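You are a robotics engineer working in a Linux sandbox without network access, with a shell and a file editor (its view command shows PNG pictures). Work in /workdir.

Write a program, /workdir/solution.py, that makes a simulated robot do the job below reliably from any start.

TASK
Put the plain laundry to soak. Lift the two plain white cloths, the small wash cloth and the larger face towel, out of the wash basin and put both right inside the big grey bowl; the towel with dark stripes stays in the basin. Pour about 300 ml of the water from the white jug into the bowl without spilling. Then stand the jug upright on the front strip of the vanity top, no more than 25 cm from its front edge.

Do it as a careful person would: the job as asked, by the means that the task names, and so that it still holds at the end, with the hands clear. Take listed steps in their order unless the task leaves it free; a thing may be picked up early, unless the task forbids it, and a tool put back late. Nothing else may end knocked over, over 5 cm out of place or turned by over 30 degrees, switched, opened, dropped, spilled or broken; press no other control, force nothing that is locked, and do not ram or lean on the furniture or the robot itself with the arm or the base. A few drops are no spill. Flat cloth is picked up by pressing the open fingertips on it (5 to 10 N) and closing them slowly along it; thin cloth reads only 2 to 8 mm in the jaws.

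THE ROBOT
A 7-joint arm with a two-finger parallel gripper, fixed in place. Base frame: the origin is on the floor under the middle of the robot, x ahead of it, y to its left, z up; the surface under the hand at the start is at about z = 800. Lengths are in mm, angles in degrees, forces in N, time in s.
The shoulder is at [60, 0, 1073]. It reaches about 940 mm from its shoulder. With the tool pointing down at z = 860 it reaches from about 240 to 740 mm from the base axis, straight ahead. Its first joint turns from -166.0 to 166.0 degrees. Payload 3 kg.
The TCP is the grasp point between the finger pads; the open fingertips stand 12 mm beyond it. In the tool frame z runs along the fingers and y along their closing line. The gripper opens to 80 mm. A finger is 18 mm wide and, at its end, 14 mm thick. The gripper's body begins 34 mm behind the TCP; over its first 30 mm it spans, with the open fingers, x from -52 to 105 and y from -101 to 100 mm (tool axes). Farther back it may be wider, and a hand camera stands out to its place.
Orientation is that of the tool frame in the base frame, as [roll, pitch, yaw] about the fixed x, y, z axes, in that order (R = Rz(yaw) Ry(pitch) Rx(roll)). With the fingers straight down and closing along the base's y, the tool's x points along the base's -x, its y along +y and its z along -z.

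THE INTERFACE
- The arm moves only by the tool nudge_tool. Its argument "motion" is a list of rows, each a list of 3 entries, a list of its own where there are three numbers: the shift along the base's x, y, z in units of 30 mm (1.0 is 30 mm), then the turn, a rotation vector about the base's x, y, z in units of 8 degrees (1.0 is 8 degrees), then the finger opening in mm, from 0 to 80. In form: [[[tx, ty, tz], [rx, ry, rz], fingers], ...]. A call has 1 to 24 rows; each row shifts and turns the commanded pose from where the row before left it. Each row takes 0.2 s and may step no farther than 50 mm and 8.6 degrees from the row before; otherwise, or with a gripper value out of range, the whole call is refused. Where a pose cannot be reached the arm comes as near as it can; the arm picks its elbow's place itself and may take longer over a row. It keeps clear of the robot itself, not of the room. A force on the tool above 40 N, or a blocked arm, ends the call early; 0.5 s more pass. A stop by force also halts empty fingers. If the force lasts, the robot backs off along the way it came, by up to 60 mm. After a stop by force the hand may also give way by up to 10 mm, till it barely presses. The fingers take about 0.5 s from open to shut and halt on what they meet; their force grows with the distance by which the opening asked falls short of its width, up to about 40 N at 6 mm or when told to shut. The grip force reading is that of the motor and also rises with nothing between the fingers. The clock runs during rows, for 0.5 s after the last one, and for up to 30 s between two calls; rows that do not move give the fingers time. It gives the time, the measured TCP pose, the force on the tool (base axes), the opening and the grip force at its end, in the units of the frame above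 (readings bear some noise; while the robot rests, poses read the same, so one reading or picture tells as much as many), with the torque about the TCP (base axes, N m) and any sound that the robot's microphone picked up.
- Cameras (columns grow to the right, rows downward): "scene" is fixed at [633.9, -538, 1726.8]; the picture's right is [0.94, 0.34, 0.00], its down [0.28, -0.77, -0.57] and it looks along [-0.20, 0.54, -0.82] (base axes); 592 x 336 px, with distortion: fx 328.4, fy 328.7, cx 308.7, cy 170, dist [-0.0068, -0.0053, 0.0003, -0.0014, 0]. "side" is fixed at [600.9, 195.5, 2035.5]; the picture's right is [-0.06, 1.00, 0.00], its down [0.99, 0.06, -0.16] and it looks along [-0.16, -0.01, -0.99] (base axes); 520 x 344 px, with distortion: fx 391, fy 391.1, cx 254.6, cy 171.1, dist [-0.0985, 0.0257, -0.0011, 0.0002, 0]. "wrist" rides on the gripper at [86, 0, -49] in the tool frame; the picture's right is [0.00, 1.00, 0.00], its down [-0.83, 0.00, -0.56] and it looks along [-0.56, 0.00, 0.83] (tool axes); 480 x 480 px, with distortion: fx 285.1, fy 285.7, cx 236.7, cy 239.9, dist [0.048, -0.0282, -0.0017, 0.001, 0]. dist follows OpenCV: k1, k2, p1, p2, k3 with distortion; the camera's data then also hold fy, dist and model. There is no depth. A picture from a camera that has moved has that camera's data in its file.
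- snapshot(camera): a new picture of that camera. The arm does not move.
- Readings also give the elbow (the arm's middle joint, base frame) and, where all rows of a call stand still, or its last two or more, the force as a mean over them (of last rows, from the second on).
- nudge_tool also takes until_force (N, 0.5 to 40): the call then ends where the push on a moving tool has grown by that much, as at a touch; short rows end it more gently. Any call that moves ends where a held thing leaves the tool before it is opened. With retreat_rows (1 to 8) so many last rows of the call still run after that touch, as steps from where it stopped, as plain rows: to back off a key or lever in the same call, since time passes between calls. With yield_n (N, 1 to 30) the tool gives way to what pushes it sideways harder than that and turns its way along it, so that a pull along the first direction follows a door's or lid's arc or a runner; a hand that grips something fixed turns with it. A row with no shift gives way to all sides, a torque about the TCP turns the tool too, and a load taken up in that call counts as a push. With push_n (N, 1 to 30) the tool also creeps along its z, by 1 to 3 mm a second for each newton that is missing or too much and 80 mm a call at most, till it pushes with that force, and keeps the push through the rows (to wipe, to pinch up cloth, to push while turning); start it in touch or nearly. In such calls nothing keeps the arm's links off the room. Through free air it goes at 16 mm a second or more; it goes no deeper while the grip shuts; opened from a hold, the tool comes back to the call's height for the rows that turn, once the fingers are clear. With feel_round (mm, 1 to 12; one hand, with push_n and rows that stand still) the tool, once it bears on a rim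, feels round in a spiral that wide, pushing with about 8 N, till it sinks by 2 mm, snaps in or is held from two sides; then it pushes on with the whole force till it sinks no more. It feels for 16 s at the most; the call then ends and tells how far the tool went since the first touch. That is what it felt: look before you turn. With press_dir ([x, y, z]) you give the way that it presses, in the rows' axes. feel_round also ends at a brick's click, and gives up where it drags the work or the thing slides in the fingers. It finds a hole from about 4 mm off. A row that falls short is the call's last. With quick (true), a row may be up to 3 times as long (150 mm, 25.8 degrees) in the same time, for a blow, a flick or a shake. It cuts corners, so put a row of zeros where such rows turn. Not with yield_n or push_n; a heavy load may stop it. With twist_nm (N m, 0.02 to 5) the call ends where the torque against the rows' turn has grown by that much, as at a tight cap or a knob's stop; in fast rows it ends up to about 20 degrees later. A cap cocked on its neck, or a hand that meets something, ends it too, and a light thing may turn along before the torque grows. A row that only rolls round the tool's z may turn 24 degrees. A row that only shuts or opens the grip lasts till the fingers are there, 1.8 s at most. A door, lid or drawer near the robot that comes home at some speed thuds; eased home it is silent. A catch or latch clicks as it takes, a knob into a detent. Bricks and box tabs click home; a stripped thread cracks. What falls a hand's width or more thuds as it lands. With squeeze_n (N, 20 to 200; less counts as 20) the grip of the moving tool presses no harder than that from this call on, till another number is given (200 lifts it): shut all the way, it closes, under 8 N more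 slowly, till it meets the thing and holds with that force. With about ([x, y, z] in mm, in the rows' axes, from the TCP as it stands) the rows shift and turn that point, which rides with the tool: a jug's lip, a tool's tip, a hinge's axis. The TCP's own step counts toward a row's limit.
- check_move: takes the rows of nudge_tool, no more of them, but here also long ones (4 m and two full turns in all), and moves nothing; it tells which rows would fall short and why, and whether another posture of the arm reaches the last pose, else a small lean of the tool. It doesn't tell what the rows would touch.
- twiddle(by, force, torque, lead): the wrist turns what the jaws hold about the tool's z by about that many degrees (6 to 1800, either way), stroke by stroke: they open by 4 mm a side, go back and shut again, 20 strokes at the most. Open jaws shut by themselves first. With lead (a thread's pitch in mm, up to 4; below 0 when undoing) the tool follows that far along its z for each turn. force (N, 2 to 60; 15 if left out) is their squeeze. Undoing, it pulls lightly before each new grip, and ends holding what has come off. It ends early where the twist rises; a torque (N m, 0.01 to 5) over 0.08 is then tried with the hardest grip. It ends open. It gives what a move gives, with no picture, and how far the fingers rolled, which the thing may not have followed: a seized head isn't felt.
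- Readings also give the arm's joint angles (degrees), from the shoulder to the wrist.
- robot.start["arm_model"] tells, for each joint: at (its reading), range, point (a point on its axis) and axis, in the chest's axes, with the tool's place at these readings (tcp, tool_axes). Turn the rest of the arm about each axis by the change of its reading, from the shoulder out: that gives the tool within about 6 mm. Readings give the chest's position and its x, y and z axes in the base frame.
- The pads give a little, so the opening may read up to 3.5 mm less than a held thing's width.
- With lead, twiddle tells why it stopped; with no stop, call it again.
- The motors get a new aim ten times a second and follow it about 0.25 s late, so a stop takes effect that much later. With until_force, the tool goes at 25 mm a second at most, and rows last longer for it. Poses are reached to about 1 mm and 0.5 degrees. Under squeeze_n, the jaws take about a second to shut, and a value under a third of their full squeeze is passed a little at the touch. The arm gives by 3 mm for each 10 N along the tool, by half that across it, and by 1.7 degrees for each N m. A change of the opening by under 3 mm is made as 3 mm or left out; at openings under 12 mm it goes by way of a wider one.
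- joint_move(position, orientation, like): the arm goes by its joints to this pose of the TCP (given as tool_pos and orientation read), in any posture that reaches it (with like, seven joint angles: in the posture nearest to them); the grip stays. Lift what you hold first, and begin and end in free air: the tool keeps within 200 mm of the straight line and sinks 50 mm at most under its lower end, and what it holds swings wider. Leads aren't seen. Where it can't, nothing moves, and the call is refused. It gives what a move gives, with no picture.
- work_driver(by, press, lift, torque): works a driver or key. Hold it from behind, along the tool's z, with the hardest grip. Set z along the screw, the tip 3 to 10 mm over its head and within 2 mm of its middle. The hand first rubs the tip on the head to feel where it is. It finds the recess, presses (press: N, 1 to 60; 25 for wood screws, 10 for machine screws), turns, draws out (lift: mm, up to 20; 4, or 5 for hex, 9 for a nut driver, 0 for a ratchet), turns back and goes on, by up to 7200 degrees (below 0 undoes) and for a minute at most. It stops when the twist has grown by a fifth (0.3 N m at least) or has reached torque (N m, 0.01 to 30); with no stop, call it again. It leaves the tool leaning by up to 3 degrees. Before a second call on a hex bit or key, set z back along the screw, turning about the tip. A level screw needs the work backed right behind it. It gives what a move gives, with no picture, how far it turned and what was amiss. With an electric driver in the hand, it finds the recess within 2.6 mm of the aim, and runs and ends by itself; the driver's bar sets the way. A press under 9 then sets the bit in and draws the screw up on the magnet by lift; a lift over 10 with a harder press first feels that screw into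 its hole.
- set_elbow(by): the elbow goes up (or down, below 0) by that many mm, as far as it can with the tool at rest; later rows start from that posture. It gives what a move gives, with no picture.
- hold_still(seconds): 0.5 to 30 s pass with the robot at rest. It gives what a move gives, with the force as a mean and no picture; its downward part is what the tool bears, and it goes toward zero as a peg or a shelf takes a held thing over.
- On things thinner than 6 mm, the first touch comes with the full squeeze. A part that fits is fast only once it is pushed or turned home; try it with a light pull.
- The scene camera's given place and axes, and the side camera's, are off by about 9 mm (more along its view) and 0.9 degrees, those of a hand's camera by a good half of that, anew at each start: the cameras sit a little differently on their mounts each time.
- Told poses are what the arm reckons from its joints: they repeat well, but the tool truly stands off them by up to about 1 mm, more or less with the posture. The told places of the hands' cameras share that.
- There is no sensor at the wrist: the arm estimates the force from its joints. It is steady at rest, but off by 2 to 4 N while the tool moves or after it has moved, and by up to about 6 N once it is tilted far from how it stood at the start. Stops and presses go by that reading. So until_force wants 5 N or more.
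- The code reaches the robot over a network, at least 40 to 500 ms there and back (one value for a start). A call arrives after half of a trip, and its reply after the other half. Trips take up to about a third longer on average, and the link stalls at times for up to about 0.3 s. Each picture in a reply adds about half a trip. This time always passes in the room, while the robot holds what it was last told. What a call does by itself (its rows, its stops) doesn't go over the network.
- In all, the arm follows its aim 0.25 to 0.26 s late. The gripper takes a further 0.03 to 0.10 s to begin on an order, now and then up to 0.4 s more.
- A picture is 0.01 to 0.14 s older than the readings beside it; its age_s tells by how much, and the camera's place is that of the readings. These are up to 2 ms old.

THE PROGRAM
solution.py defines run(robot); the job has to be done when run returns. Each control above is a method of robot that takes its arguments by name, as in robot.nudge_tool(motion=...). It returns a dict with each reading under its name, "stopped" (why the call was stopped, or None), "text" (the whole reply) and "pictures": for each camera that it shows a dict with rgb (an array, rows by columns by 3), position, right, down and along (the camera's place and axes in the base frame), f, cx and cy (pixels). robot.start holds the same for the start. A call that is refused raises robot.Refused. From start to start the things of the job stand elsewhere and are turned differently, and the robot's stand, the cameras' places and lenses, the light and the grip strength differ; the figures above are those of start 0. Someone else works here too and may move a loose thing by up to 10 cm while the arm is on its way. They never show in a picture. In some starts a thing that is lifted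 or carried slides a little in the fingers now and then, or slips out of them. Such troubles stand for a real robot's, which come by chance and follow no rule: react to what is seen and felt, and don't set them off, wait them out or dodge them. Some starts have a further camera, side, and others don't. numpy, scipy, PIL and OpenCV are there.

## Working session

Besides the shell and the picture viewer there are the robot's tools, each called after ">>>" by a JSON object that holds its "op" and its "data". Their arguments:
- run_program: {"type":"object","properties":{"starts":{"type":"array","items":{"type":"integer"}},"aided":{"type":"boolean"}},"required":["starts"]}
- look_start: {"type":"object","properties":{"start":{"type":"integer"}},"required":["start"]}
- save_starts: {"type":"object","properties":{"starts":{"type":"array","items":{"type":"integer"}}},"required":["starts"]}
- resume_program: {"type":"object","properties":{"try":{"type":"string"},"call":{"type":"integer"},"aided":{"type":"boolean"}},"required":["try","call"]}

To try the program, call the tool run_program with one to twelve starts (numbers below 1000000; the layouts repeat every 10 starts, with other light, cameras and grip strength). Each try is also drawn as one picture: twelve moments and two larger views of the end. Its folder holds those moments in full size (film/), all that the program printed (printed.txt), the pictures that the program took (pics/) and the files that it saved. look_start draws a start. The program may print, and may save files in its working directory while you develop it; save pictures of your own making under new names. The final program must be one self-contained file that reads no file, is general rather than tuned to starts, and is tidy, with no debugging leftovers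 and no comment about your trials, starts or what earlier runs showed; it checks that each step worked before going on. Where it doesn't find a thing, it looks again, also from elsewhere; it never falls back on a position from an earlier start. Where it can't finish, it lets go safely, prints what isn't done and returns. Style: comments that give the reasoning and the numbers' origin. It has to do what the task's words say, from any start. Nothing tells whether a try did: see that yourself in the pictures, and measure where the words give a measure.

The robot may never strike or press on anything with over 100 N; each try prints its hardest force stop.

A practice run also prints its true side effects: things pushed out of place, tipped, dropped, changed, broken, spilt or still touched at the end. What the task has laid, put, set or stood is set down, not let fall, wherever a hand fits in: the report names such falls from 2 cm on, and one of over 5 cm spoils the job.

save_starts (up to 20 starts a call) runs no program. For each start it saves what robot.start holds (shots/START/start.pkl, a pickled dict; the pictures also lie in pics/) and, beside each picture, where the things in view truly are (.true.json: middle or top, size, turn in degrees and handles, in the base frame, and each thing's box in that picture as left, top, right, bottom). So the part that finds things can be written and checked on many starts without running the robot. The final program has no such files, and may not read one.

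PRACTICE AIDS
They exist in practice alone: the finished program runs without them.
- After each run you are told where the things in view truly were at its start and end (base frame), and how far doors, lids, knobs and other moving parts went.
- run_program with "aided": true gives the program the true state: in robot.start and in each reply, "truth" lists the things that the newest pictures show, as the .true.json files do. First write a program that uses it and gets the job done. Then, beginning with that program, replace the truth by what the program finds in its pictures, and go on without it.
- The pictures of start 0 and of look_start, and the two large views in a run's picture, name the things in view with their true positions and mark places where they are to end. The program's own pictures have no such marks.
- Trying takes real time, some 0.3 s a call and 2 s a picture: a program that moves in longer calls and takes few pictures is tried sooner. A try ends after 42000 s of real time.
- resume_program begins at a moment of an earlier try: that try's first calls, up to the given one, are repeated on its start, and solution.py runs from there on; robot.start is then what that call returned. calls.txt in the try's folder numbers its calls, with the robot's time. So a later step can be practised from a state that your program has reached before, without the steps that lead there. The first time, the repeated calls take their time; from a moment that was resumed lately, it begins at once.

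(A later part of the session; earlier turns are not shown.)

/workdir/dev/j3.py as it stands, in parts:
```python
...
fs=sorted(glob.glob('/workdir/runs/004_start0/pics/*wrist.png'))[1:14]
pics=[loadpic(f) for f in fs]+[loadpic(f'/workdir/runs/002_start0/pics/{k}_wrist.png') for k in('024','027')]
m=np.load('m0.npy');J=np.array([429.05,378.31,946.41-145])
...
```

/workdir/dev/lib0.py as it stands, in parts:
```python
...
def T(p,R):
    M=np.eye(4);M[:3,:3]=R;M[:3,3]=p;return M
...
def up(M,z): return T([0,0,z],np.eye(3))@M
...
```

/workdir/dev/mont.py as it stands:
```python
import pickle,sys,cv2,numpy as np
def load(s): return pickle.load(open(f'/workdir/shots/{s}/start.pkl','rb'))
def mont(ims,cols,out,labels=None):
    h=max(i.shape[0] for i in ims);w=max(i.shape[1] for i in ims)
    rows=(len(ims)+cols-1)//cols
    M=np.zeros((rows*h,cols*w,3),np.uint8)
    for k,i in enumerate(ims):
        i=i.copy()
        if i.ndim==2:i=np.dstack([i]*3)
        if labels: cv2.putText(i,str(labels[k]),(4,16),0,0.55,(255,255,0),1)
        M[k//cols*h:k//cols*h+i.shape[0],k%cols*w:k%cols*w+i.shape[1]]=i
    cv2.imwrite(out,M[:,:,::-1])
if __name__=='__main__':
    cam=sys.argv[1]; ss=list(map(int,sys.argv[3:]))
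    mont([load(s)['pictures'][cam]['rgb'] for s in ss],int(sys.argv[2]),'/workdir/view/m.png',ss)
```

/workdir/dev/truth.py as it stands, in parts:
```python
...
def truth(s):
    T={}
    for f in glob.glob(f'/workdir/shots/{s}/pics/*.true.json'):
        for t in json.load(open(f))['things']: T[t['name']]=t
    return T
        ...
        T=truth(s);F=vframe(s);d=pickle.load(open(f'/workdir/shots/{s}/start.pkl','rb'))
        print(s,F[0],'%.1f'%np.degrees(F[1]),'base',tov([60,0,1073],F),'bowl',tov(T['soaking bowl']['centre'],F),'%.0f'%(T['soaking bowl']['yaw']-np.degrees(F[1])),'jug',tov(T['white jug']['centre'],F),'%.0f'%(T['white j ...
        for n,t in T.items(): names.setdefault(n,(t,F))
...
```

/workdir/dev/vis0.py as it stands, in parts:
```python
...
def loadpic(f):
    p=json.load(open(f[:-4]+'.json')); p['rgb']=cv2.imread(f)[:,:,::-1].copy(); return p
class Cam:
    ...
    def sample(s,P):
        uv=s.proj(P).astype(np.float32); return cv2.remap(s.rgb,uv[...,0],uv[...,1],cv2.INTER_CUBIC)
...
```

View /workdir/view/m.png

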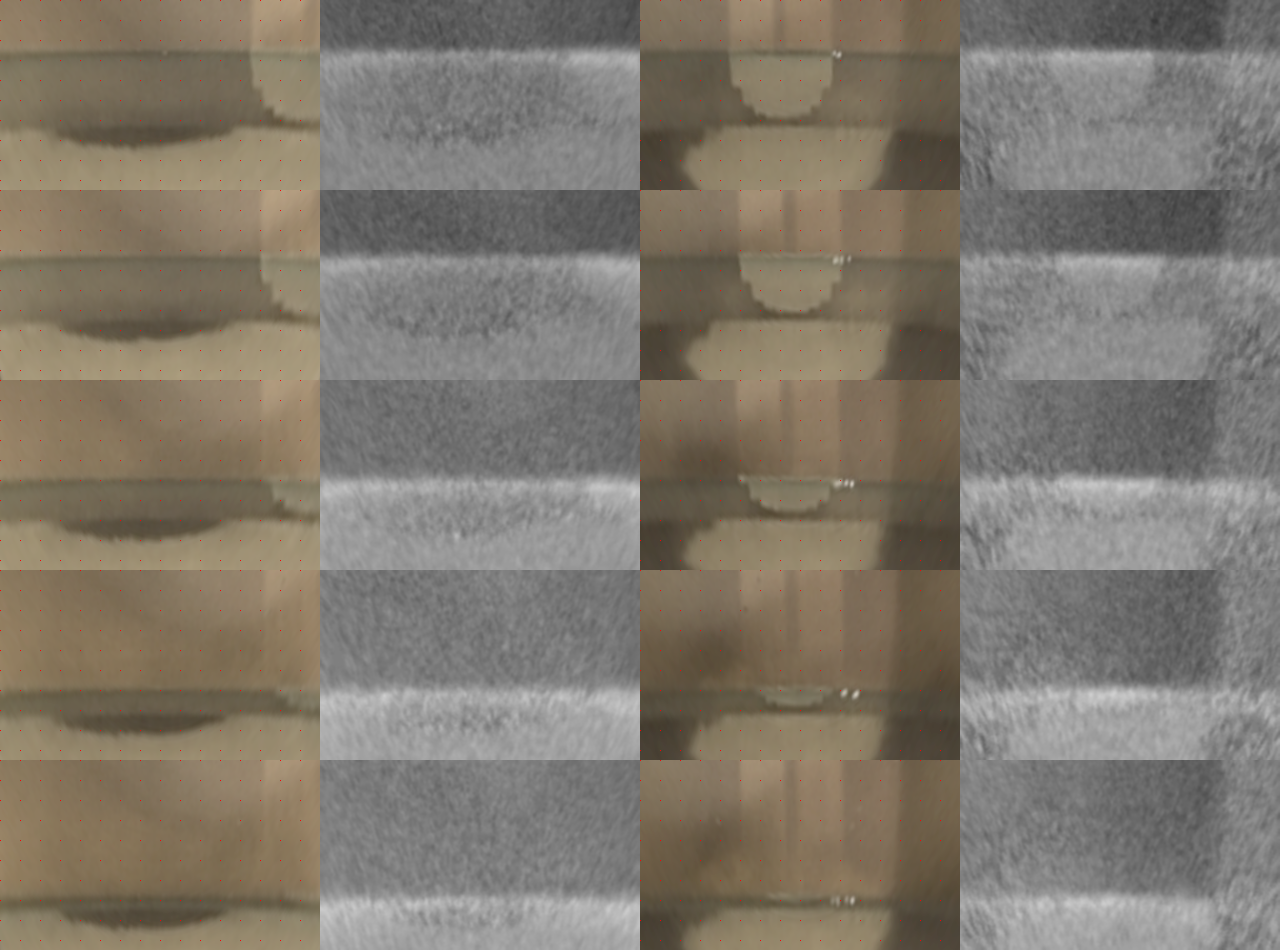

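```bash
cd /workdir/dev; cat > k1.py <<'E'
import re,io,contextlib
with contextlib.redirect_stdout(io.StringIO()):
    from kin0 import *
Q=[M['at']]+[eval(x) for x in re.findall(r'Q (\[.*?\])',open('/workdir/runs/005_start0/printed.txt').read())]
def jac(q):
    p,R,pts,ax=fk(q);return p,R,np.r_[np.cross(ax,p-pts).T/1000,ax.T]
def track(q,p1,R1,W):
    p0,R0,_=jac(q);w=Rot.from_matrix(R1@R0.T).as_rotvec();q=np.array(q,float)
    for s in list(np.linspace(0,1,40))+[1,1]:
        p,R,J=jac(q);e=np.r_[(p0+(p1-p0)*s-p)/1000,Rot.from_matrix(Rot.from_rotvec(w*s).as_matrix()@R0@R.T).as_rotvec()]
        q+=np.degrees(W*(np.linalg.pinv(J*W)@e))
    return q
for a,b in list(zip(Q,Q[1:]))[:22]:
    p,R,J=jac(b);q=track(a,p,R,np.ones(7));n=np.linalg.svd(J)[2][-1];n*=np.sign(n[2])
    print(np.array(b),'pred-act',q-b,'null %.1f'%(n@(b-q)),'home %.1f'%(n@(np.array(Q[0])-b)),'zero %.1f'%(-n@np.array(b)))
E
python3 k1.py
cat > b1.py <<'E'
from vis0 import *
from mont import mont
m=np.load('m0.npy');O=np.array([256,189,801.]);V=Rot.from_euler('z',1,degrees=True).as_matrix()
def rect(f,z,x0,x1,y0,y1,s,mm=m):
    c=Cam(loadpic(f),mm);Y,X=np.meshgrid(np.arange(y0,y1,s),np.arange(x0,x1,s))
    i=c.sample(O+np.stack([X,Y,0*X+z],-1)@V.T);i=(255*(i/255.)**0.7).astype(np.uint8)
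    for x in range(int(np.ceil(x0/50))*50,x1,50):
        i[int((x-x0)/s),::int(10/s)]=(255,0,0);cv2.putText(i,str(x),(0,int((x-x0)/s)),0,.4,(255,255,0))
    for y in range(int(np.ceil(y0/50))*50,y1,50):
        i[::int(10/s),int((y-y0)/s)]=(255,0,0);cv2.putText(i,str(y),(int((y-y0)/s),12),0,.4,(255,255,0))
    return i
D='/workdir/runs/002_start0/pics/'
mont([rect(D+'031_wrist.png',150,-20,380,-500,0,.625),rect(D+'031_wrist.png',5,-20,380,-500,0,.625),rect(D+'000_wrist.png',0,180,820,-200,600,1),rect(D+'003_wrist.png',0,180,820,-200,600,1)],2,'/workdir/view/m.png')
E
python3 b1.py
```

```text
[ 36.6  -3.1  10.6 124.1   7.1  61.5  63.7] pred-act [ 1.2  0.  -1.1  0.  -0.1 -0.   0.1] null 1.6 home -4.1 zero 20.2
[ 36.3  -4.3   8.8 124.8  -0.8  65.7 -14.8] pred-act [ 0.9  0.  -0.9 -0.  -0.1  0.   0.1] null 1.2 home -5.9 zero 19.1
[ 30.3  -9.8  11.9 138.7   4.8  47.9  58.1] pred-act [ 0.8  0.  -0.8  0.  -0.2 -0.   0.1] null 1.1 home -7.6 zero 18.8
[ 30.1  -4.7  12.4 141.6   4.   40.   58.4] pred-act [ 0.1  0.  -0.1  0.  -0.  -0.   0. ] null 0.2 home -9.3 zero 15.9
[ 29.9   0.1  12.7 143.2   2.8  33.7  59.3] pred-act [ 0.2 -0.  -0.2 -0.   0.   0.  -0. ] null 0.2 home -11.2 zero 12.1
[ 29.9   0.   12.7 143.4   3.2  33.2  59. ] pred-act [-0.  0.  0.  0. -0. -0.  0.] null -0.0 home -11.2 zero 12.2
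[ 29.8  -2.3  12.7 142.3   3.   37.4  59.2] pred-act [ 0.1  0.  -0.1  0.  -0.  -0.   0. ] null 0.1 home -10.4 zero 13.9
[ 32.5 -15.4   8.9 130.5   4.8  61.9  57.9] pred-act [-2.6 -0.1  2.4 -0.   0.7  0.1 -0.6] null -3.6 home -3.4 zero 24.5
[ 19.  -25.1 -40.  133.4 -13.8  69.1 -34.5] pred-act [ 0.6 -0.2 -0.5 -0.  -0.3  0.1  0.3] null 0.9 home -3.3 zero 38.6
[ 12.9 -26.7 -16.3 139.2 -50.3  75.   -5.4] pred-act [-0.9  0.1  0.8  0.   0.3 -0.3 -0.2] null -1.3 home -3.1 zero 44.4
[ 12.5 -23.9  -9.3 142.2 -59.6  79.6   4.7] pred-act [ 0.3 -0.  -0.3 -0.  -0.1  0.1  0.1] null 0.4 home -4.4 zero 41.2
[ 19.6 -25.3 -40.1 133.5 -14.8  69.1 -33.8] pred-act [-0.2  0.1  0.2  0.   0.1 -0.  -0.1] null -0.3 home -2.5 zero 39.8
[ 31.8 -15.6   9.7 130.9   5.4  61.3  57.8] pred-act [ 0.8  0.  -0.8  0.  -0.2 -0.   0.2] null 1.2 home -4.4 zero 23.4
[ 31.   -1.6  11.6 143.2   3.1  35.1  59.1] pred-act [ 0.6  0.  -0.7  0.  -0.  -0.   0. ] null 0.9 home -9.0 zero 15.0
[ 30.8  -0.3  11.6 143.3   3.3  33.6  58.7] pred-act [ 0.1  0.  -0.1  0.  -0.  -0.   0. ] null 0.1 home -9.6 zero 13.8
[ 30.9  -0.3  11.6 143.    2.9  34.2  59.2] pred-act [-0.1 -0.   0.1 -0.   0.   0.  -0. ] null -0.1 home -9.6 zero 13.9
[ 30.7  -9.8  11.5 138.8   4.8  47.9  58. ] pred-act [ 0.3  0.  -0.3  0.  -0.1 -0.   0.1] null 0.5 home -7.1 zero 19.3
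[ 32.8  -3.2  14.3 124.3   7.5  61.2  63.5] pred-act [ 0.2  0.  -0.2  0.  -0.  -0.   0. ] null 0.3 home -9.3 zero 14.9
[ 32.8  -4.5  12.2 125.   -0.6  65.5 -14.9] pred-act [ 0.7  0.  -0.6 -0.  -0.1  0.   0. ] null 0.9 home -10.9 zero 14.1
[ 27.2  -9.4  14.4 137.9   5.6  48.8  52.8] pred-act [ 0.6  0.  -0.5  0.  -0.1 -0.   0.1] null 0.8 home -12.2 zero 13.9
[ 26.9  -4.6  14.9 141.3   4.5  40.1  53.3] pred-act [ 0.1  0.  -0.1  0.  -0.  -0.   0. ] null 0.2 home -13.6 zero 11.4
[ 26.7   0.4  15.1 143.    3.4  33.5  54.1] pred-act [ 0.1 -0.  -0.1 -0.   0.   0.  -0. ] null 0.2 home -15.2 zero 7.9
```

View /workdir/view/m.png

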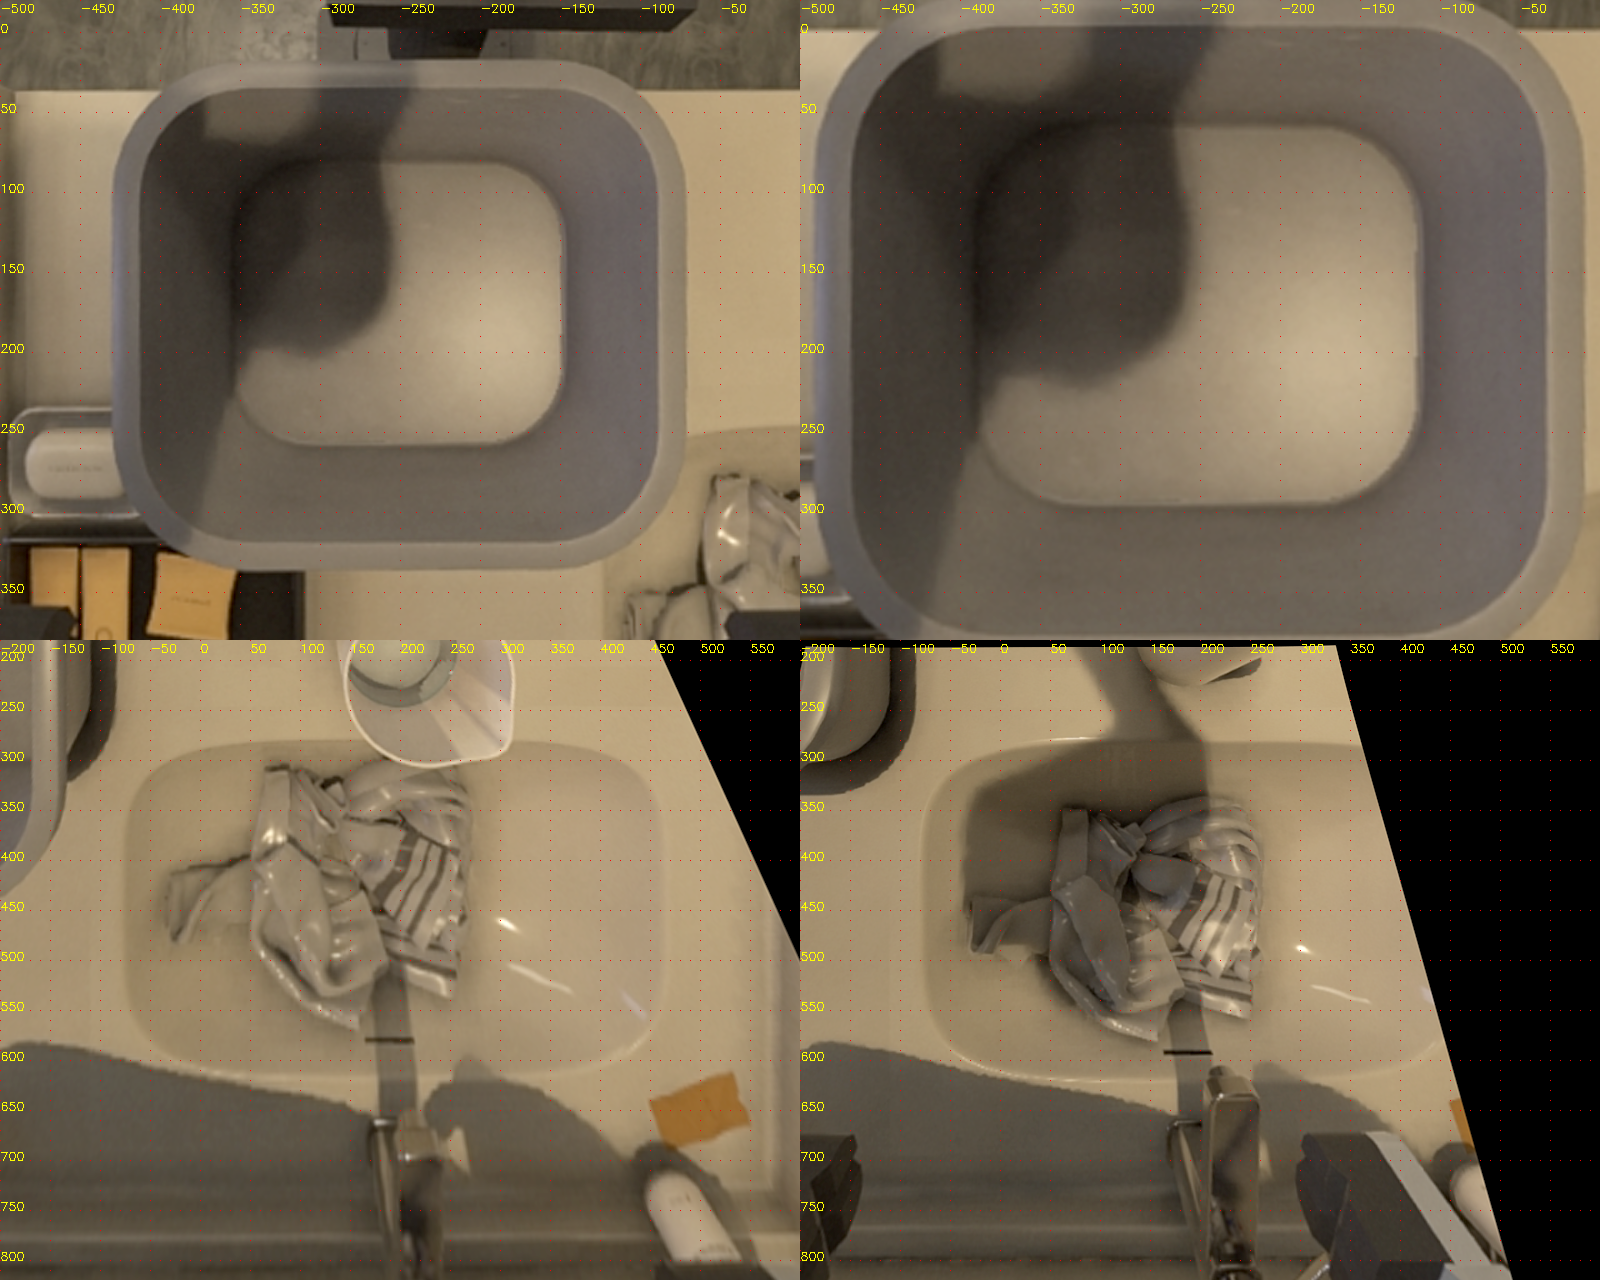

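```bash
mkdir -p /workdir/src; cd /workdir/src; cat > a_head.py <<'E'
"""Put the plain laundry to soak.

1. Survey: find the bowl, the vanity's front edge, the basin and the jug by matching their
   outlines in the pictures, and calibrate the hand camera on the jug's rim.
2. Laundry: build a height map of the basin from several views, find the dark stripes, and
   carry the cloth that lies well away from them into the bowl, piece by piece.
3. Water: read the level in the jug, tilt it till all but 300 ml less can stay in it, stand it
   on the front strip, and read the level again to see what was really poured.

Lengths are in mm and angles in degrees; poses are 4 x 4 matrices in the robot's base frame.
"""
import cv2
import numpy as np
from scipy import ndimage
from scipy.optimize import least_squares
from scipy.spatial import cKDTree
from scipy.spatial.transform import Rotation

# --- Sizes of the things, measured in rectified pictures of the hand camera. ---
TOP_GUESS = 800.0                       # from the task; the true height is found by the camera

BOWL_HALF = np.array([180.0, 160.0])    # outer edge of the rim, a rounded rectangle
BOWL_CORNER, BOWL_RIM, BOWL_HEIGHT = 97.0, 18.0, 150.0
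BOWL_SLOPE = 0.16                       # the wall draws in by 23 mm down to the bottom

JUG_HEIGHT = 145.0                      # jug frame: origin under its middle, x to the spout
JUG_RIM = 58.8                          # radius of the bright line on top of the rim
JUG_INSIDE, JUG_SLOPE = 48.1, 0.0585    # inner radius at the foot, and its growth with height
JUG_WALL, JUG_FLOOR = 2.5, 3.0
SPOUT, SPOUT_SPAN = 11.0, 42.0          # how far the spout stands out, and over what half angle
HANDLE_OUT, HANDLE_TOP, HANDLE_FOOT, HANDLE_ROD = 93.0, 132.0, 42.0, 5.5

# Vanity frame: origin on the front edge before the basin's middle, x to the back, z up.
BASIN_MIDDLE = np.array([450.0, 0.0])
BASIN_HALF = np.array([170.0, 270.0])   # its rim is a superellipse of the fourth order
BASIN_DEPTH, BASIN_SHAPE = 118.0, 3.75  # depth = 118 (1 - r ** 3.75), r being 1 at the rim
KEEP_OUT = np.array([                   # generous boxes round what is fixed or kept there
    [[570, -45, -20], [800, 75, 190]],      # tap, with its lever
    [[545, -490, 250], [800, 120, 1200]],   # jacket hung over the basin
    [[400, -1300, -20], [800, -490, 130]],  # tray with beakers
    [[540, -1300, -20], [800, -560, 400]],  # bottles behind the tray and on the cabinet
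    [[280, 285, 180], [800, 500, 600]],     # hair dryer
    [[620, 190, -20], [800, 500, 300]],     # bottle in the corner
    [[-600, 385, -800], [800, 500, 1200]],  # side wall
    [[760, -1300, -20], [900, 500, 1200]],  # back wall
], float)

# --- The hand, from the robot's description. ---
DOWN = np.diag([-1.0, 1.0, -1.0])       # fingers straight down, closing along the base's y
CAMERA_PLACE = np.array([86.0, 0.0, -49.0])
CAMERA_LEAN = 34.2                      # the hand camera looks this far off the tool's z
FINGERTIP = 12.0


class GiveUp(Exception):
    """A step cannot be done safely."""


# ------------------------------------------------------------------------------------------
# Geometry
# ------------------------------------------------------------------------------------------

def turn(axis, degrees):
    return Rotation.from_euler(axis, degrees, degrees=True).as_matrix()


def pose(place, axes=np.eye(3)):
    matrix = np.eye(4)
    matrix[:3, :3], matrix[:3, 3] = axes, place
    return matrix


def raised(matrix, by):
    return pose([0, 0, by]) @ matrix


def into_base(frame, points):
    return np.asarray(points, float) @ frame[:3, :3].T + frame[:3, 3]


def into_frame(frame, points):
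    return (np.asarray(points, float) - frame[:3, 3]) @ frame[:3, :3]


def heading(vector):
    return np.degrees(np.arctan2(vector[1], vector[0]))


def wrapped(degrees):
    return (degrees + 180.0) % 360.0 - 180.0


def ring(radius, degrees, z=0.0):
    radius, angle, z = np.broadcast_arrays(radius, np.radians(degrees), z)
    return np.stack([radius * np.cos(angle), radius * np.sin(angle), z], -1)


def gap(a, b):
    """Distance and angle between two poses."""
    return (np.linalg.norm(a[:3, 3] - b[:3, 3]),
            np.degrees(Rotation.from_matrix(a[:3, :3] @ b[:3, :3].T).magnitude()))


def flat_distance(a, b):
    return np.linalg.norm(a[:2, 3] - b[:2, 3])


def grid(middle, half, step):
    """Points (x, y) of a regular grid; its first index runs along x."""
    half = np.broadcast_to(half, 2)
    axes = [m + step * np.arange(-round(h / step), round(h / step) + 1)
            for m, h in zip(middle, half)]
    return np.stack(np.meshgrid(*axes, indexing="ij"), -1).astype(float)


def at_height(xy, z):
    xy = np.asarray(xy, float)
    return np.concatenate([xy, np.broadcast_to(z, xy.shape[:-1])[..., None]], -1)


def box_distance(offset, half):
    """Signed distance from a box that is centred on the origin."""
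    out = np.abs(offset) - half
    return np.linalg.norm(np.maximum(out, 0), axis=-1) + np.minimum(out.max(-1), 0)


def outside_bowl(bowl, points):
    """How far points lie outside the outer edge of the bowl's rim, seen from above."""
    return box_distance(into_frame(bowl, points)[..., :2], BOWL_HALF - BOWL_CORNER) - BOWL_CORNER


def basin_radius(xy):
    return (((xy - BASIN_MIDDLE) / BASIN_HALF) ** 4).sum(-1) ** 0.25


def vanity_height(xy):
    return -BASIN_DEPTH * (1 - np.minimum(basin_radius(xy), 1) ** BASIN_SHAPE)


def evenly(curve, spacing=2.0):
    """A closed curve, resampled at equal steps."""
    curve = np.vstack([curve, curve[:1]])
    run_up = np.r_[0, np.cumsum(np.linalg.norm(np.diff(curve, axis=0), axis=1))]
    steps = np.arange(0, run_up[-1], spacing)
    return np.stack([np.interp(steps, run_up, column) for column in curve.T], -1)


def bowl_outline(inset):
    spokes = ring(1.0, np.arange(0.5, 360))[:, :2]
    return evenly(np.sign(spokes) * (BOWL_HALF - BOWL_CORNER) + spokes * (BOWL_CORNER - inset))


def basin_outline():
    spokes = ring(1.0, np.arange(0.5, 360))[:, :2]
    return evenly(spokes / basin_radius(BASIN_MIDDLE + spokes)[:, None])


E
cat > b_vision.py <<'E'
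# ------------------------------------------------------------------------------------------
# Pictures and outlines
# ------------------------------------------------------------------------------------------

def blur(image, sigma):
    return cv2.GaussianBlur(image.astype(np.float32), (0, 0), sigma)


class View:
    """A picture with its camera. Colours are kept as logarithms, so that neither the strength
    of the light nor a colour cast changes the contrast of an edge.

    mount: how the camera truly sits against its told place (shift and turn, in its own axes).
    """

    def __init__(self, picture, mount=np.zeros(6), on_hand=False):
        u, _, vt = np.linalg.svd(np.array([picture[k] for k in ("right", "down", "along")]).T)
        self.told = pose(picture["position"], u @ vt)
        self.focal = np.array([picture["f"], picture.get("fy", picture["f"])])
        self.centre = np.array([picture["cx"], picture["cy"]])
        self.dist = np.array(picture.get("dist", np.zeros(5)), float)
        self.log = np.log(blur(np.asarray(picture["rgb"]), 0.6) + 6.0)   # 6: damps dark grain
        self.free = np.zeros(self.log.shape[:2], np.float32)
        self.free[2:-2, 2:-2] = 1
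        if on_hand:                     # the open fingers hide the two lower corners
            self.free[315:, :165] = self.free[315:, -165:] = 0
        self.remount(mount)

    def remount(self, mount):
        self.pose = self.told @ pose(
            mount[:3], Rotation.from_rotvec(mount[3:], degrees=True).as_matrix())
        self.place = self.pose[:3, 3]

    def project(self, points):
        local = into_frame(self.pose, points)
        # Points far outside the picture are held at its side: the lens model folds back there.
        flat = np.clip(local[..., :2] / np.maximum(local[..., 2:], 1e-3), -1.3, 1.3)
        x, y = flat[..., 0], flat[..., 1]
        k1, k2, p1, p2, k3 = self.dist
        r2 = x * x + y * y
        gain = 1 + r2 * (k1 + r2 * (k2 + r2 * k3))
        bent = np.stack([x * gain + 2 * p1 * x * y + p2 * (r2 + 2 * x * x),
                         y * gain + 2 * p2 * x * y + p1 * (r2 + 2 * y * y)], -1)
        return bent * self.focal + self.centre

    def at_pixels(self, pixels):
        """Colours at a 2-D array of pixels, and which of them the camera sees."""
        pixels = pixels.astype(np.float32)
        colour = cv2.remap(self.log, pixels, None, cv2.INTER_CUBIC,
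                           borderMode=cv2.BORDER_REPLICATE)
        return colour, cv2.remap(self.free, pixels, None, cv2.INTER_NEAREST) > 0

    def at_points(self, points):
        return self.at_pixels(self.project(points))

    def across(self, curve, offsets):
        """Colours along short lines (offsets in pixels) that cross a curve in space."""
        pixels = self.project(curve)
        tangent = np.gradient(pixels, axis=0)
        normal = tangent[:, ::-1] * [1, -1] / (np.linalg.norm(tangent, axis=1)[:, None] + 1e-9)
        colour, seen = self.at_pixels(pixels[:, None] + normal[:, None] * offsets[:, None])
        return pixels, normal, colour, seen.all(1)


def edge_field(views, points):
    """Edge directions on a plane grid, as complex numbers of the doubled angle.

    Doubling makes light-to-dark and dark-to-light count alike. The length levels off at 1 for
    a slope over 1.5 % per cell, so a faint rim counts as much as the edge of a hard shadow.
    """
    total, count = 0j, 0
    for view in views:
        colour, seen = view.at_points(points)
        colour = blur(colour, 0.8)
        seen = ndimage.binary_erosion(seen, iterations=2)
        channels = colour.mean(-1), 1.5 * (colour[..., 0] - colour[..., 2])
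        slopes = [dx + 1j * dy for dx, dy in map(np.gradient, channels)]
        field = sum(s * s for s in slopes) / (sum(abs(s) ** 2 for s in slopes) + 0.015 ** 2)
        total, count = total + field * seen, count + seen
    return total / np.maximum(count, 1)


def match_outline(views, curves, middle, reach, step, yaws=(0.0,), allowed=None):
    """The level pose, within reach of middle and at its height, at which closed curves lie best
    along edges in the pictures. The score is 1 if they do so all round, and 0 for clutter."""
    cells = int(max(np.linalg.norm(c, axis=1).max() for c in curves) / step) + 2
    points = at_height(grid(middle[:2], (round(reach / step) + cells) * step, step), middle[2])
    field = edge_field(views, points)
    field = np.dstack([field.real, field.imag]).astype(np.float32)
    places = points[cells:-cells, cells:-cells]
    barred = 0.0 if allowed is None else ~allowed(places)
    lines = [c[:, 0] + 1j * c[:, 1] for c in curves]
    outline = np.concatenate(lines)
    tangent = np.concatenate([np.gradient(line) for line in lines])
    best = -np.inf, None
    for yaw in yaws:
        spin = np.exp(1j * np.radians(yaw))
        spots = np.round(outline * spin / step) + cells * (1 + 1j)
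        doubled = -(tangent * spin / abs(tangent)) ** 2
        template = np.zeros((2 * cells + 1, 2 * cells + 1, 2), np.float32)
        np.add.at(template, (spots.real.astype(int), spots.imag.astype(int)),
                  np.c_[doubled.real, doubled.imag] / len(outline))
        scores = blur(cv2.matchTemplate(field, template, cv2.TM_CCORR), 0.6) - barred
        spot = np.unravel_index(scores.argmax(), scores.shape)
        if scores[spot] > best[0]:
            best = scores[spot], pose(places[spot], turn("z", yaw))
    return best


def match_bowl(views, middle, reach):
    """The bowl, by the outer and the inner edge of its rim: coarsely at any turn, then finely."""
    rim = [bowl_outline(0.0), bowl_outline(BOWL_RIM)]
    _, rough = match_outline(views, rim, np.add(middle, [0, 0, BOWL_HEIGHT]), reach, 5.0,
                             np.arange(0, 180, 6))
    score, fine = match_outline(views, rim, rough[:3, 3], 12, 3.0,
                                heading(rough[:, 0]) + np.arange(-5, 6))
    return score, raised(fine, -BOWL_HEIGHT)


def match_jug(views, middle, reach, step, allowed=None):
    """The place of the jug's foot, by the circle of its rim."""
    circle = ring(JUG_RIM, np.arange(360))[:, :2]
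    score, found = match_outline(views, [circle], np.add(middle, [0, 0, JUG_HEIGHT]), reach, step,
                                 allowed=allowed)
    return score, found[:3, 3] - [0, 0, JUG_HEIGHT]


def match_front_edge(views, bowl):
    """A frame on the vanity's front edge, x pointing over the top.

    The edge is the straight line between the robot and the bowl along which dark floor turns
    into light top. The bowl stands on the top, so the edge is 100 mm or more from its middle.
    """
    def search(yaws, middle, reach, step):
        best = -np.inf, 0.0, 0.0
        for yaw in yaws:
            xy = grid([middle, 0], [reach, 650], step)[:, ::3]
            points = into_base(pose(bowl[:3, 3], turn("z", yaw)), at_height(xy, 0.0))
            rise = 0.0
            for view in views:
                colour, seen = view.at_points(points)
                red = colour[..., 0]
                rise = rise + (np.tanh((red[2:] - red[:-2]) / 0.5) * seen[2:] * seen[:-2]).sum(1)
            best = max(best, (rise.max() * 3 * step, yaw, xy[rise.argmax() + 1, 0, 0]))
        return best

    _, yaw, offset = search(heading(bowl[:, 3]) + np.arange(-80, 81, 1.0), -260, 170, 5.0)
    length, yaw, offset = search(yaw + np.arange(-1.5, 1.6, 0.1), offset, 15, 1.5)
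    return length, pose(bowl[:3, 3], turn("z", yaw)) @ pose([offset, 0, 0])


def match_basin(views, edge):
    """The vanity frame. The front edge leaves only the basin's place along it open."""
    def in_line(places):
        return abs(into_frame(edge, places)[..., 0] - BASIN_MIDDLE[0]) < 25

    score, found = match_outline(views, [basin_outline()], into_base(edge, [*BASIN_MIDDLE, 0]),
                                 700, 3.0, [heading(edge[:, 0])], in_line)
    return score, edge @ pose([0, into_frame(edge, found[:3, 3])[1], 0])


# ------------------------------------------------------------------------------------------
# Measuring the jug
# ------------------------------------------------------------------------------------------

def rim_curve(degrees):
    spout = SPOUT * np.maximum(1 - np.hypot(wrapped(degrees), 5) / SPOUT_SPAN, 0) ** 2 / 0.78
    return ring(JUG_RIM + spout, degrees, JUG_HEIGHT)


def edge_strength(view, curve):
    """How sharply the colour changes across each point of a curve: 0 not at all, 1 clearly."""
    _, _, colour, seen = view.across(curve, np.array([-1.0, 1.0]))
    return np.tanh(np.linalg.norm(colour[:, 1] - colour[:, 0], axis=1) / 0.15) * seen


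def rod_sides(view, axis):
    """The two edges that a camera sees of the handle's round rod."""
    side = np.cross(np.gradient(axis, axis=0), axis - view.place)
    side *= HANDLE_ROD / np.linalg.norm(side, axis=1)[:, None]
    return axis + side, axis - side


def rim_line(view, curve, reach):
    """Finds the thin bright line of the rim within reach (pixels) of where it is expected.
    Gives the pixels, the directions across the line, and by how much it stands out."""
    offsets = np.arange(-reach - 2, reach + 2.01, 0.25)
    pixels, normal, colour, seen = view.across(curve, offsets)
    light = colour.mean(-1)
    ridge = light[:, 8:-8] - np.maximum(light[:, :-16], light[:, 16:])
    return pixels + normal * offsets[8:-8][ridge.argmax(1), None], normal, ridge.max(1) * seen


def jug_heading(views, foot):
    """Which way the spout points, by its bulge in the rim and the handle's top bar opposite."""
    bar = ring(np.linspace(JUG_RIM + 6, HANDLE_OUT - 5, 12), 180, HANDLE_TOP)
    spout = rim_curve(np.arange(-20, 21, 2))
    yaws = np.arange(-180.0, 180.0)
    scores = np.zeros(len(yaws))
    for i, yaw in enumerate(yaws):
        jug = pose(foot, turn("z", yaw))
        for view in views:
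            sides = [edge_strength(view, s).mean() for s in rod_sides(view, into_base(jug, bar))]
            line = np.maximum(rim_line(view, into_base(jug, spout), 1)[2], 0)
            scores[i] += (sum(sides) + np.tanh(line / 0.05).mean()) / (3 * len(views))
    scores = ndimage.gaussian_filter1d(scores, 1.0, mode="wrap")
    return scores.max(), yaws[scores.argmax()]


def fit_rim(views, jug, mount, reaches, free_mount=False):
    """Fits the jug's place to its rim line, and with free_mount the camera's mounting as well.

    The rim's known size gives its distance in each view; views from several sides, slants and
    distances agree on one place only if the camera's mounting is right. Gives the jug's pose,
    the mounting, and the least share of the rim that any view shows within a pixel of the fit.
    """
    rim = rim_curve(np.arange(45, 316, 3)) @ jug[:3, :3].T     # the round part only
    spread = np.array([4, 4, 7, 0.5, 0.5, 0.5])                # of the mounting, from the task
    values = np.r_[jug[:3, 3], mount] if free_mount else jug[:3, 3]

    def misses(values):
        for view in views:
            view.remount(values[3:] if free_mount else mount)
        return [((view.project(rim + values[:3]) - pixels) * normal).sum(1)[strength > 0.03]
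                for view, (pixels, normal, strength) in zip(views, lines)]

    def residuals(values):
        return np.concatenate(misses(values) + ([values[3:] / spread] if free_mount else []))

    for reach in reaches:
        lines = [rim_line(view, rim + values[:3], reach) for view in views]
        if sum((line[2] > 0.03).sum() for line in lines) < 20:
            return jug, mount, 0.0
        values = least_squares(residuals, values, loss="soft_l1", f_scale=0.5).x
        share = min((abs(miss) < 1).sum() / len(rim) for miss in misses(values))
    return pose(values[:3], jug[:3, :3]), values[3:] if free_mount else mount, share


def water_line(view, jug):
    """Height of the water above the jug's foot, read on the far wall, or None.

    Water tints the wall green. Lamp light and shade differ along red-blue, which the weights
    0.72 and 0.28 cancel, so shadows leave no step in this measure; water leaves one of 0.04.
    """
    heights = np.arange(130.0, -6.0, -0.5)[:, None]
    far_side = heading(jug[:3, 3] - view.place) + np.arange(-45, 45, 0.5)
    wall = jug[:3, 3] + ring(JUG_INSIDE + JUG_SLOPE * heights, far_side, heights)
    colour, seen = view.at_points(wall)
    # Only what is seen through the mouth counts, not the near rim and the outside below it.
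    share = (jug[2, 3] + JUG_HEIGHT - view.place[2]) / (wall[..., 2:] - view.place[2])
    at_mouth = view.place + (wall - view.place) * share - jug[:3, 3]
    seen &= np.linalg.norm(at_mouth[..., :2], axis=-1) < JUG_RIM - 5
    tint = colour @ np.array([-0.72, 1.0, -0.28])
    step = (ndimage.gaussian_filter1d(tint, 2.2, axis=0, order=1) * seen).mean(1)
    return heights[step.argmax(), 0] if step.max() > 0.0015 else None


def jug_volume(level):
    """Millilitres under a level, the jug being a cone."""
    low, high = JUG_INSIDE + JUG_SLOPE * np.array([JUG_FLOOR, max(level, JUG_FLOOR)])
    return np.pi * (high ** 3 - low ** 3) / (3 * JUG_SLOPE) / 1000


E
cd /workdir; cat src/a_head.py src/b_vision.py > dev/sol.py; cat > dev/t1.py <<'E'
from sol import *
from truth import *
import time,sys
np.set_printoptions(precision=0,suppress=True)
for s in map(int,sys.argv[1:]):
    d=pickle.load(open(f'/workdir/shots/{s}/start.pkl','rb'));T=truth(s);o=f'{s} '
    for c,p in d['pictures'].items():
        t=time.time();v=View(p,on_hand=c=='wrist');sc,b=match_bowl([v],[350,0,800],650)
        o+=f"| {c} {sc:.2f} e{np.linalg.norm(b[:2,3]-T['soaking bowl']['centre'][:2]):.0f} y{wrapped(2*(heading(b[:,0])-T['soaking bowl']['yaw']))/2:.0f}"
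        j=T['white jug'];jc=np.array(j['centre'])-ring(20,j['yaw'])
        sc,b=match_jug([v],[jc[0]+30,jc[1]-40,800],150,2.5);o+=f" jug {sc:.2f} e{np.linalg.norm(b[:2]-jc[:2]):.0f} "
    print(o,'%.1fs'%(time.time()-t))
E
cd dev; python3 t1.py $(seq 0 19)
```

```text
0 | scene 0.90 e8 y0 jug 0.76 e11 | wrist 0.38 e349 y84 jug 0.72 e8 | side 0.87 e12 y0 jug 0.70 e10  0.2s
1 | scene 0.86 e10 y1 jug 0.76 e5 | wrist 0.28 e533 y89 jug 0.51 e4 | side 0.89 e10 y0 jug 0.79 e13  0.2s
2 | scene 0.85 e17 y1 jug 0.74 e16 | wrist 0.49 e8 y1 jug 0.83 e2 | side 0.87 e9 y0 jug 0.72 e17  0.2s
3 | scene 0.88 e11 y-2 jug 0.80 e22 | wrist 0.29 e368 y85 jug 0.50 e8 | side 0.87 e10 y0 jug 0.50 e6  0.2s
4 | scene 0.90 e9 y0 jug 0.87 e13 | wrist 0.30 e569 y89 jug 0.84 e6 | side 0.75 e32 y1 jug 0.71 e44  0.2s
5 | scene 0.90 e11 y0 jug 0.81 e11 | wrist 0.59 e15 y1 jug 0.34 e218 | side 0.85 e14 y1 jug 0.80 e18  0.2s
6 | scene 0.86 e23 y0 jug 0.81 e29 | wrist 0.80 e8 y1 jug 0.31 e180 | side 0.87 e9 y0 jug 0.77 e11  0.2s
7 | scene 0.84 e3 y0 jug 0.78 e5 | wrist 0.76 e5 y1 jug 0.26 e141 | side 0.85 e31 y0 jug 0.72 e35  0.2s
8 | scene 0.70 e21 y-1 jug 0.77 e44 | wrist 0.34 e348 y7 jug 0.30 e228 | side 0.87 e22 y0 jug 0.82 e26  0.2s
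9 | scene 0.87 e19 y1 jug 0.71 e23 | wrist 0.30 e9 y-1 jug 0.79 e15 | side 0.51 e74 y-90 jug 0.79 e8  0.2s
10 | scene 0.90 e22 y-1 jug 0.70 e30 | wrist 0.33 e550 y-1 jug 0.74 e8 | side 0.87 e23 y-1 jug 0.71 e23  0.2s
11 | scene 0.88 e17 y0 jug 0.80 e29 | wrist 0.82 e2 y0 jug 0.37 e5 | side 0.77 e7 y1 jug 0.68 e9  0.2s
12 | scene 0.71 e38 y0 jug 0.71 e68 | wrist 0.46 e6 y0 jug 0.81 e5 | side 0.87 e8 y0 jug 0.76 e8  0.2s
13 | scene 0.85 e15 y0 jug 0.79 e19 | wrist 0.77 e2 y-1 jug 0.31 e179 | side 0.39 e406 y-3 jug 0.69 e9  0.2s
14 | scene 0.84 e25 y-1 jug 0.78 e21 | wrist 0.30 e380 y88 jug 0.29 e9 | side 0.87 e4 y1 jug 0.69 e13  0.2s
15 | scene 0.76 e19 y0 jug 0.72 e46 | wrist 0.42 e7 y0 jug 0.83 e2 | side 0.86 e25 y0 jug 0.69 e35  0.2s
16 | scene 0.89 e2 y0 jug 0.76 e4 | wrist 0.31 e451 y-89 jug 0.79 e13 | side 0.70 e28 y0 jug 0.61 e69  0.2s
17 | scene 0.91 e22 y1 jug 0.76 e25 | wrist 0.68 e6 y0 jug 0.73 e5 | side 0.88 e9 y0 jug 0.72 e6  0.2s
18 | scene 0.77 e18 y-1 jug 0.78 e38 | wrist 0.39 e302 y-3 jug 0.25 e244 | side 0.85 e8 y0 jug 0.78 e14  0.2s
19 | scene 0.83 e18 y0 jug 0.75 e25 | wrist 0.24 e305 y0 jug 0.46 e89 | side 0.46 e453 y-3 jug 0.77 e5  0.2s
```

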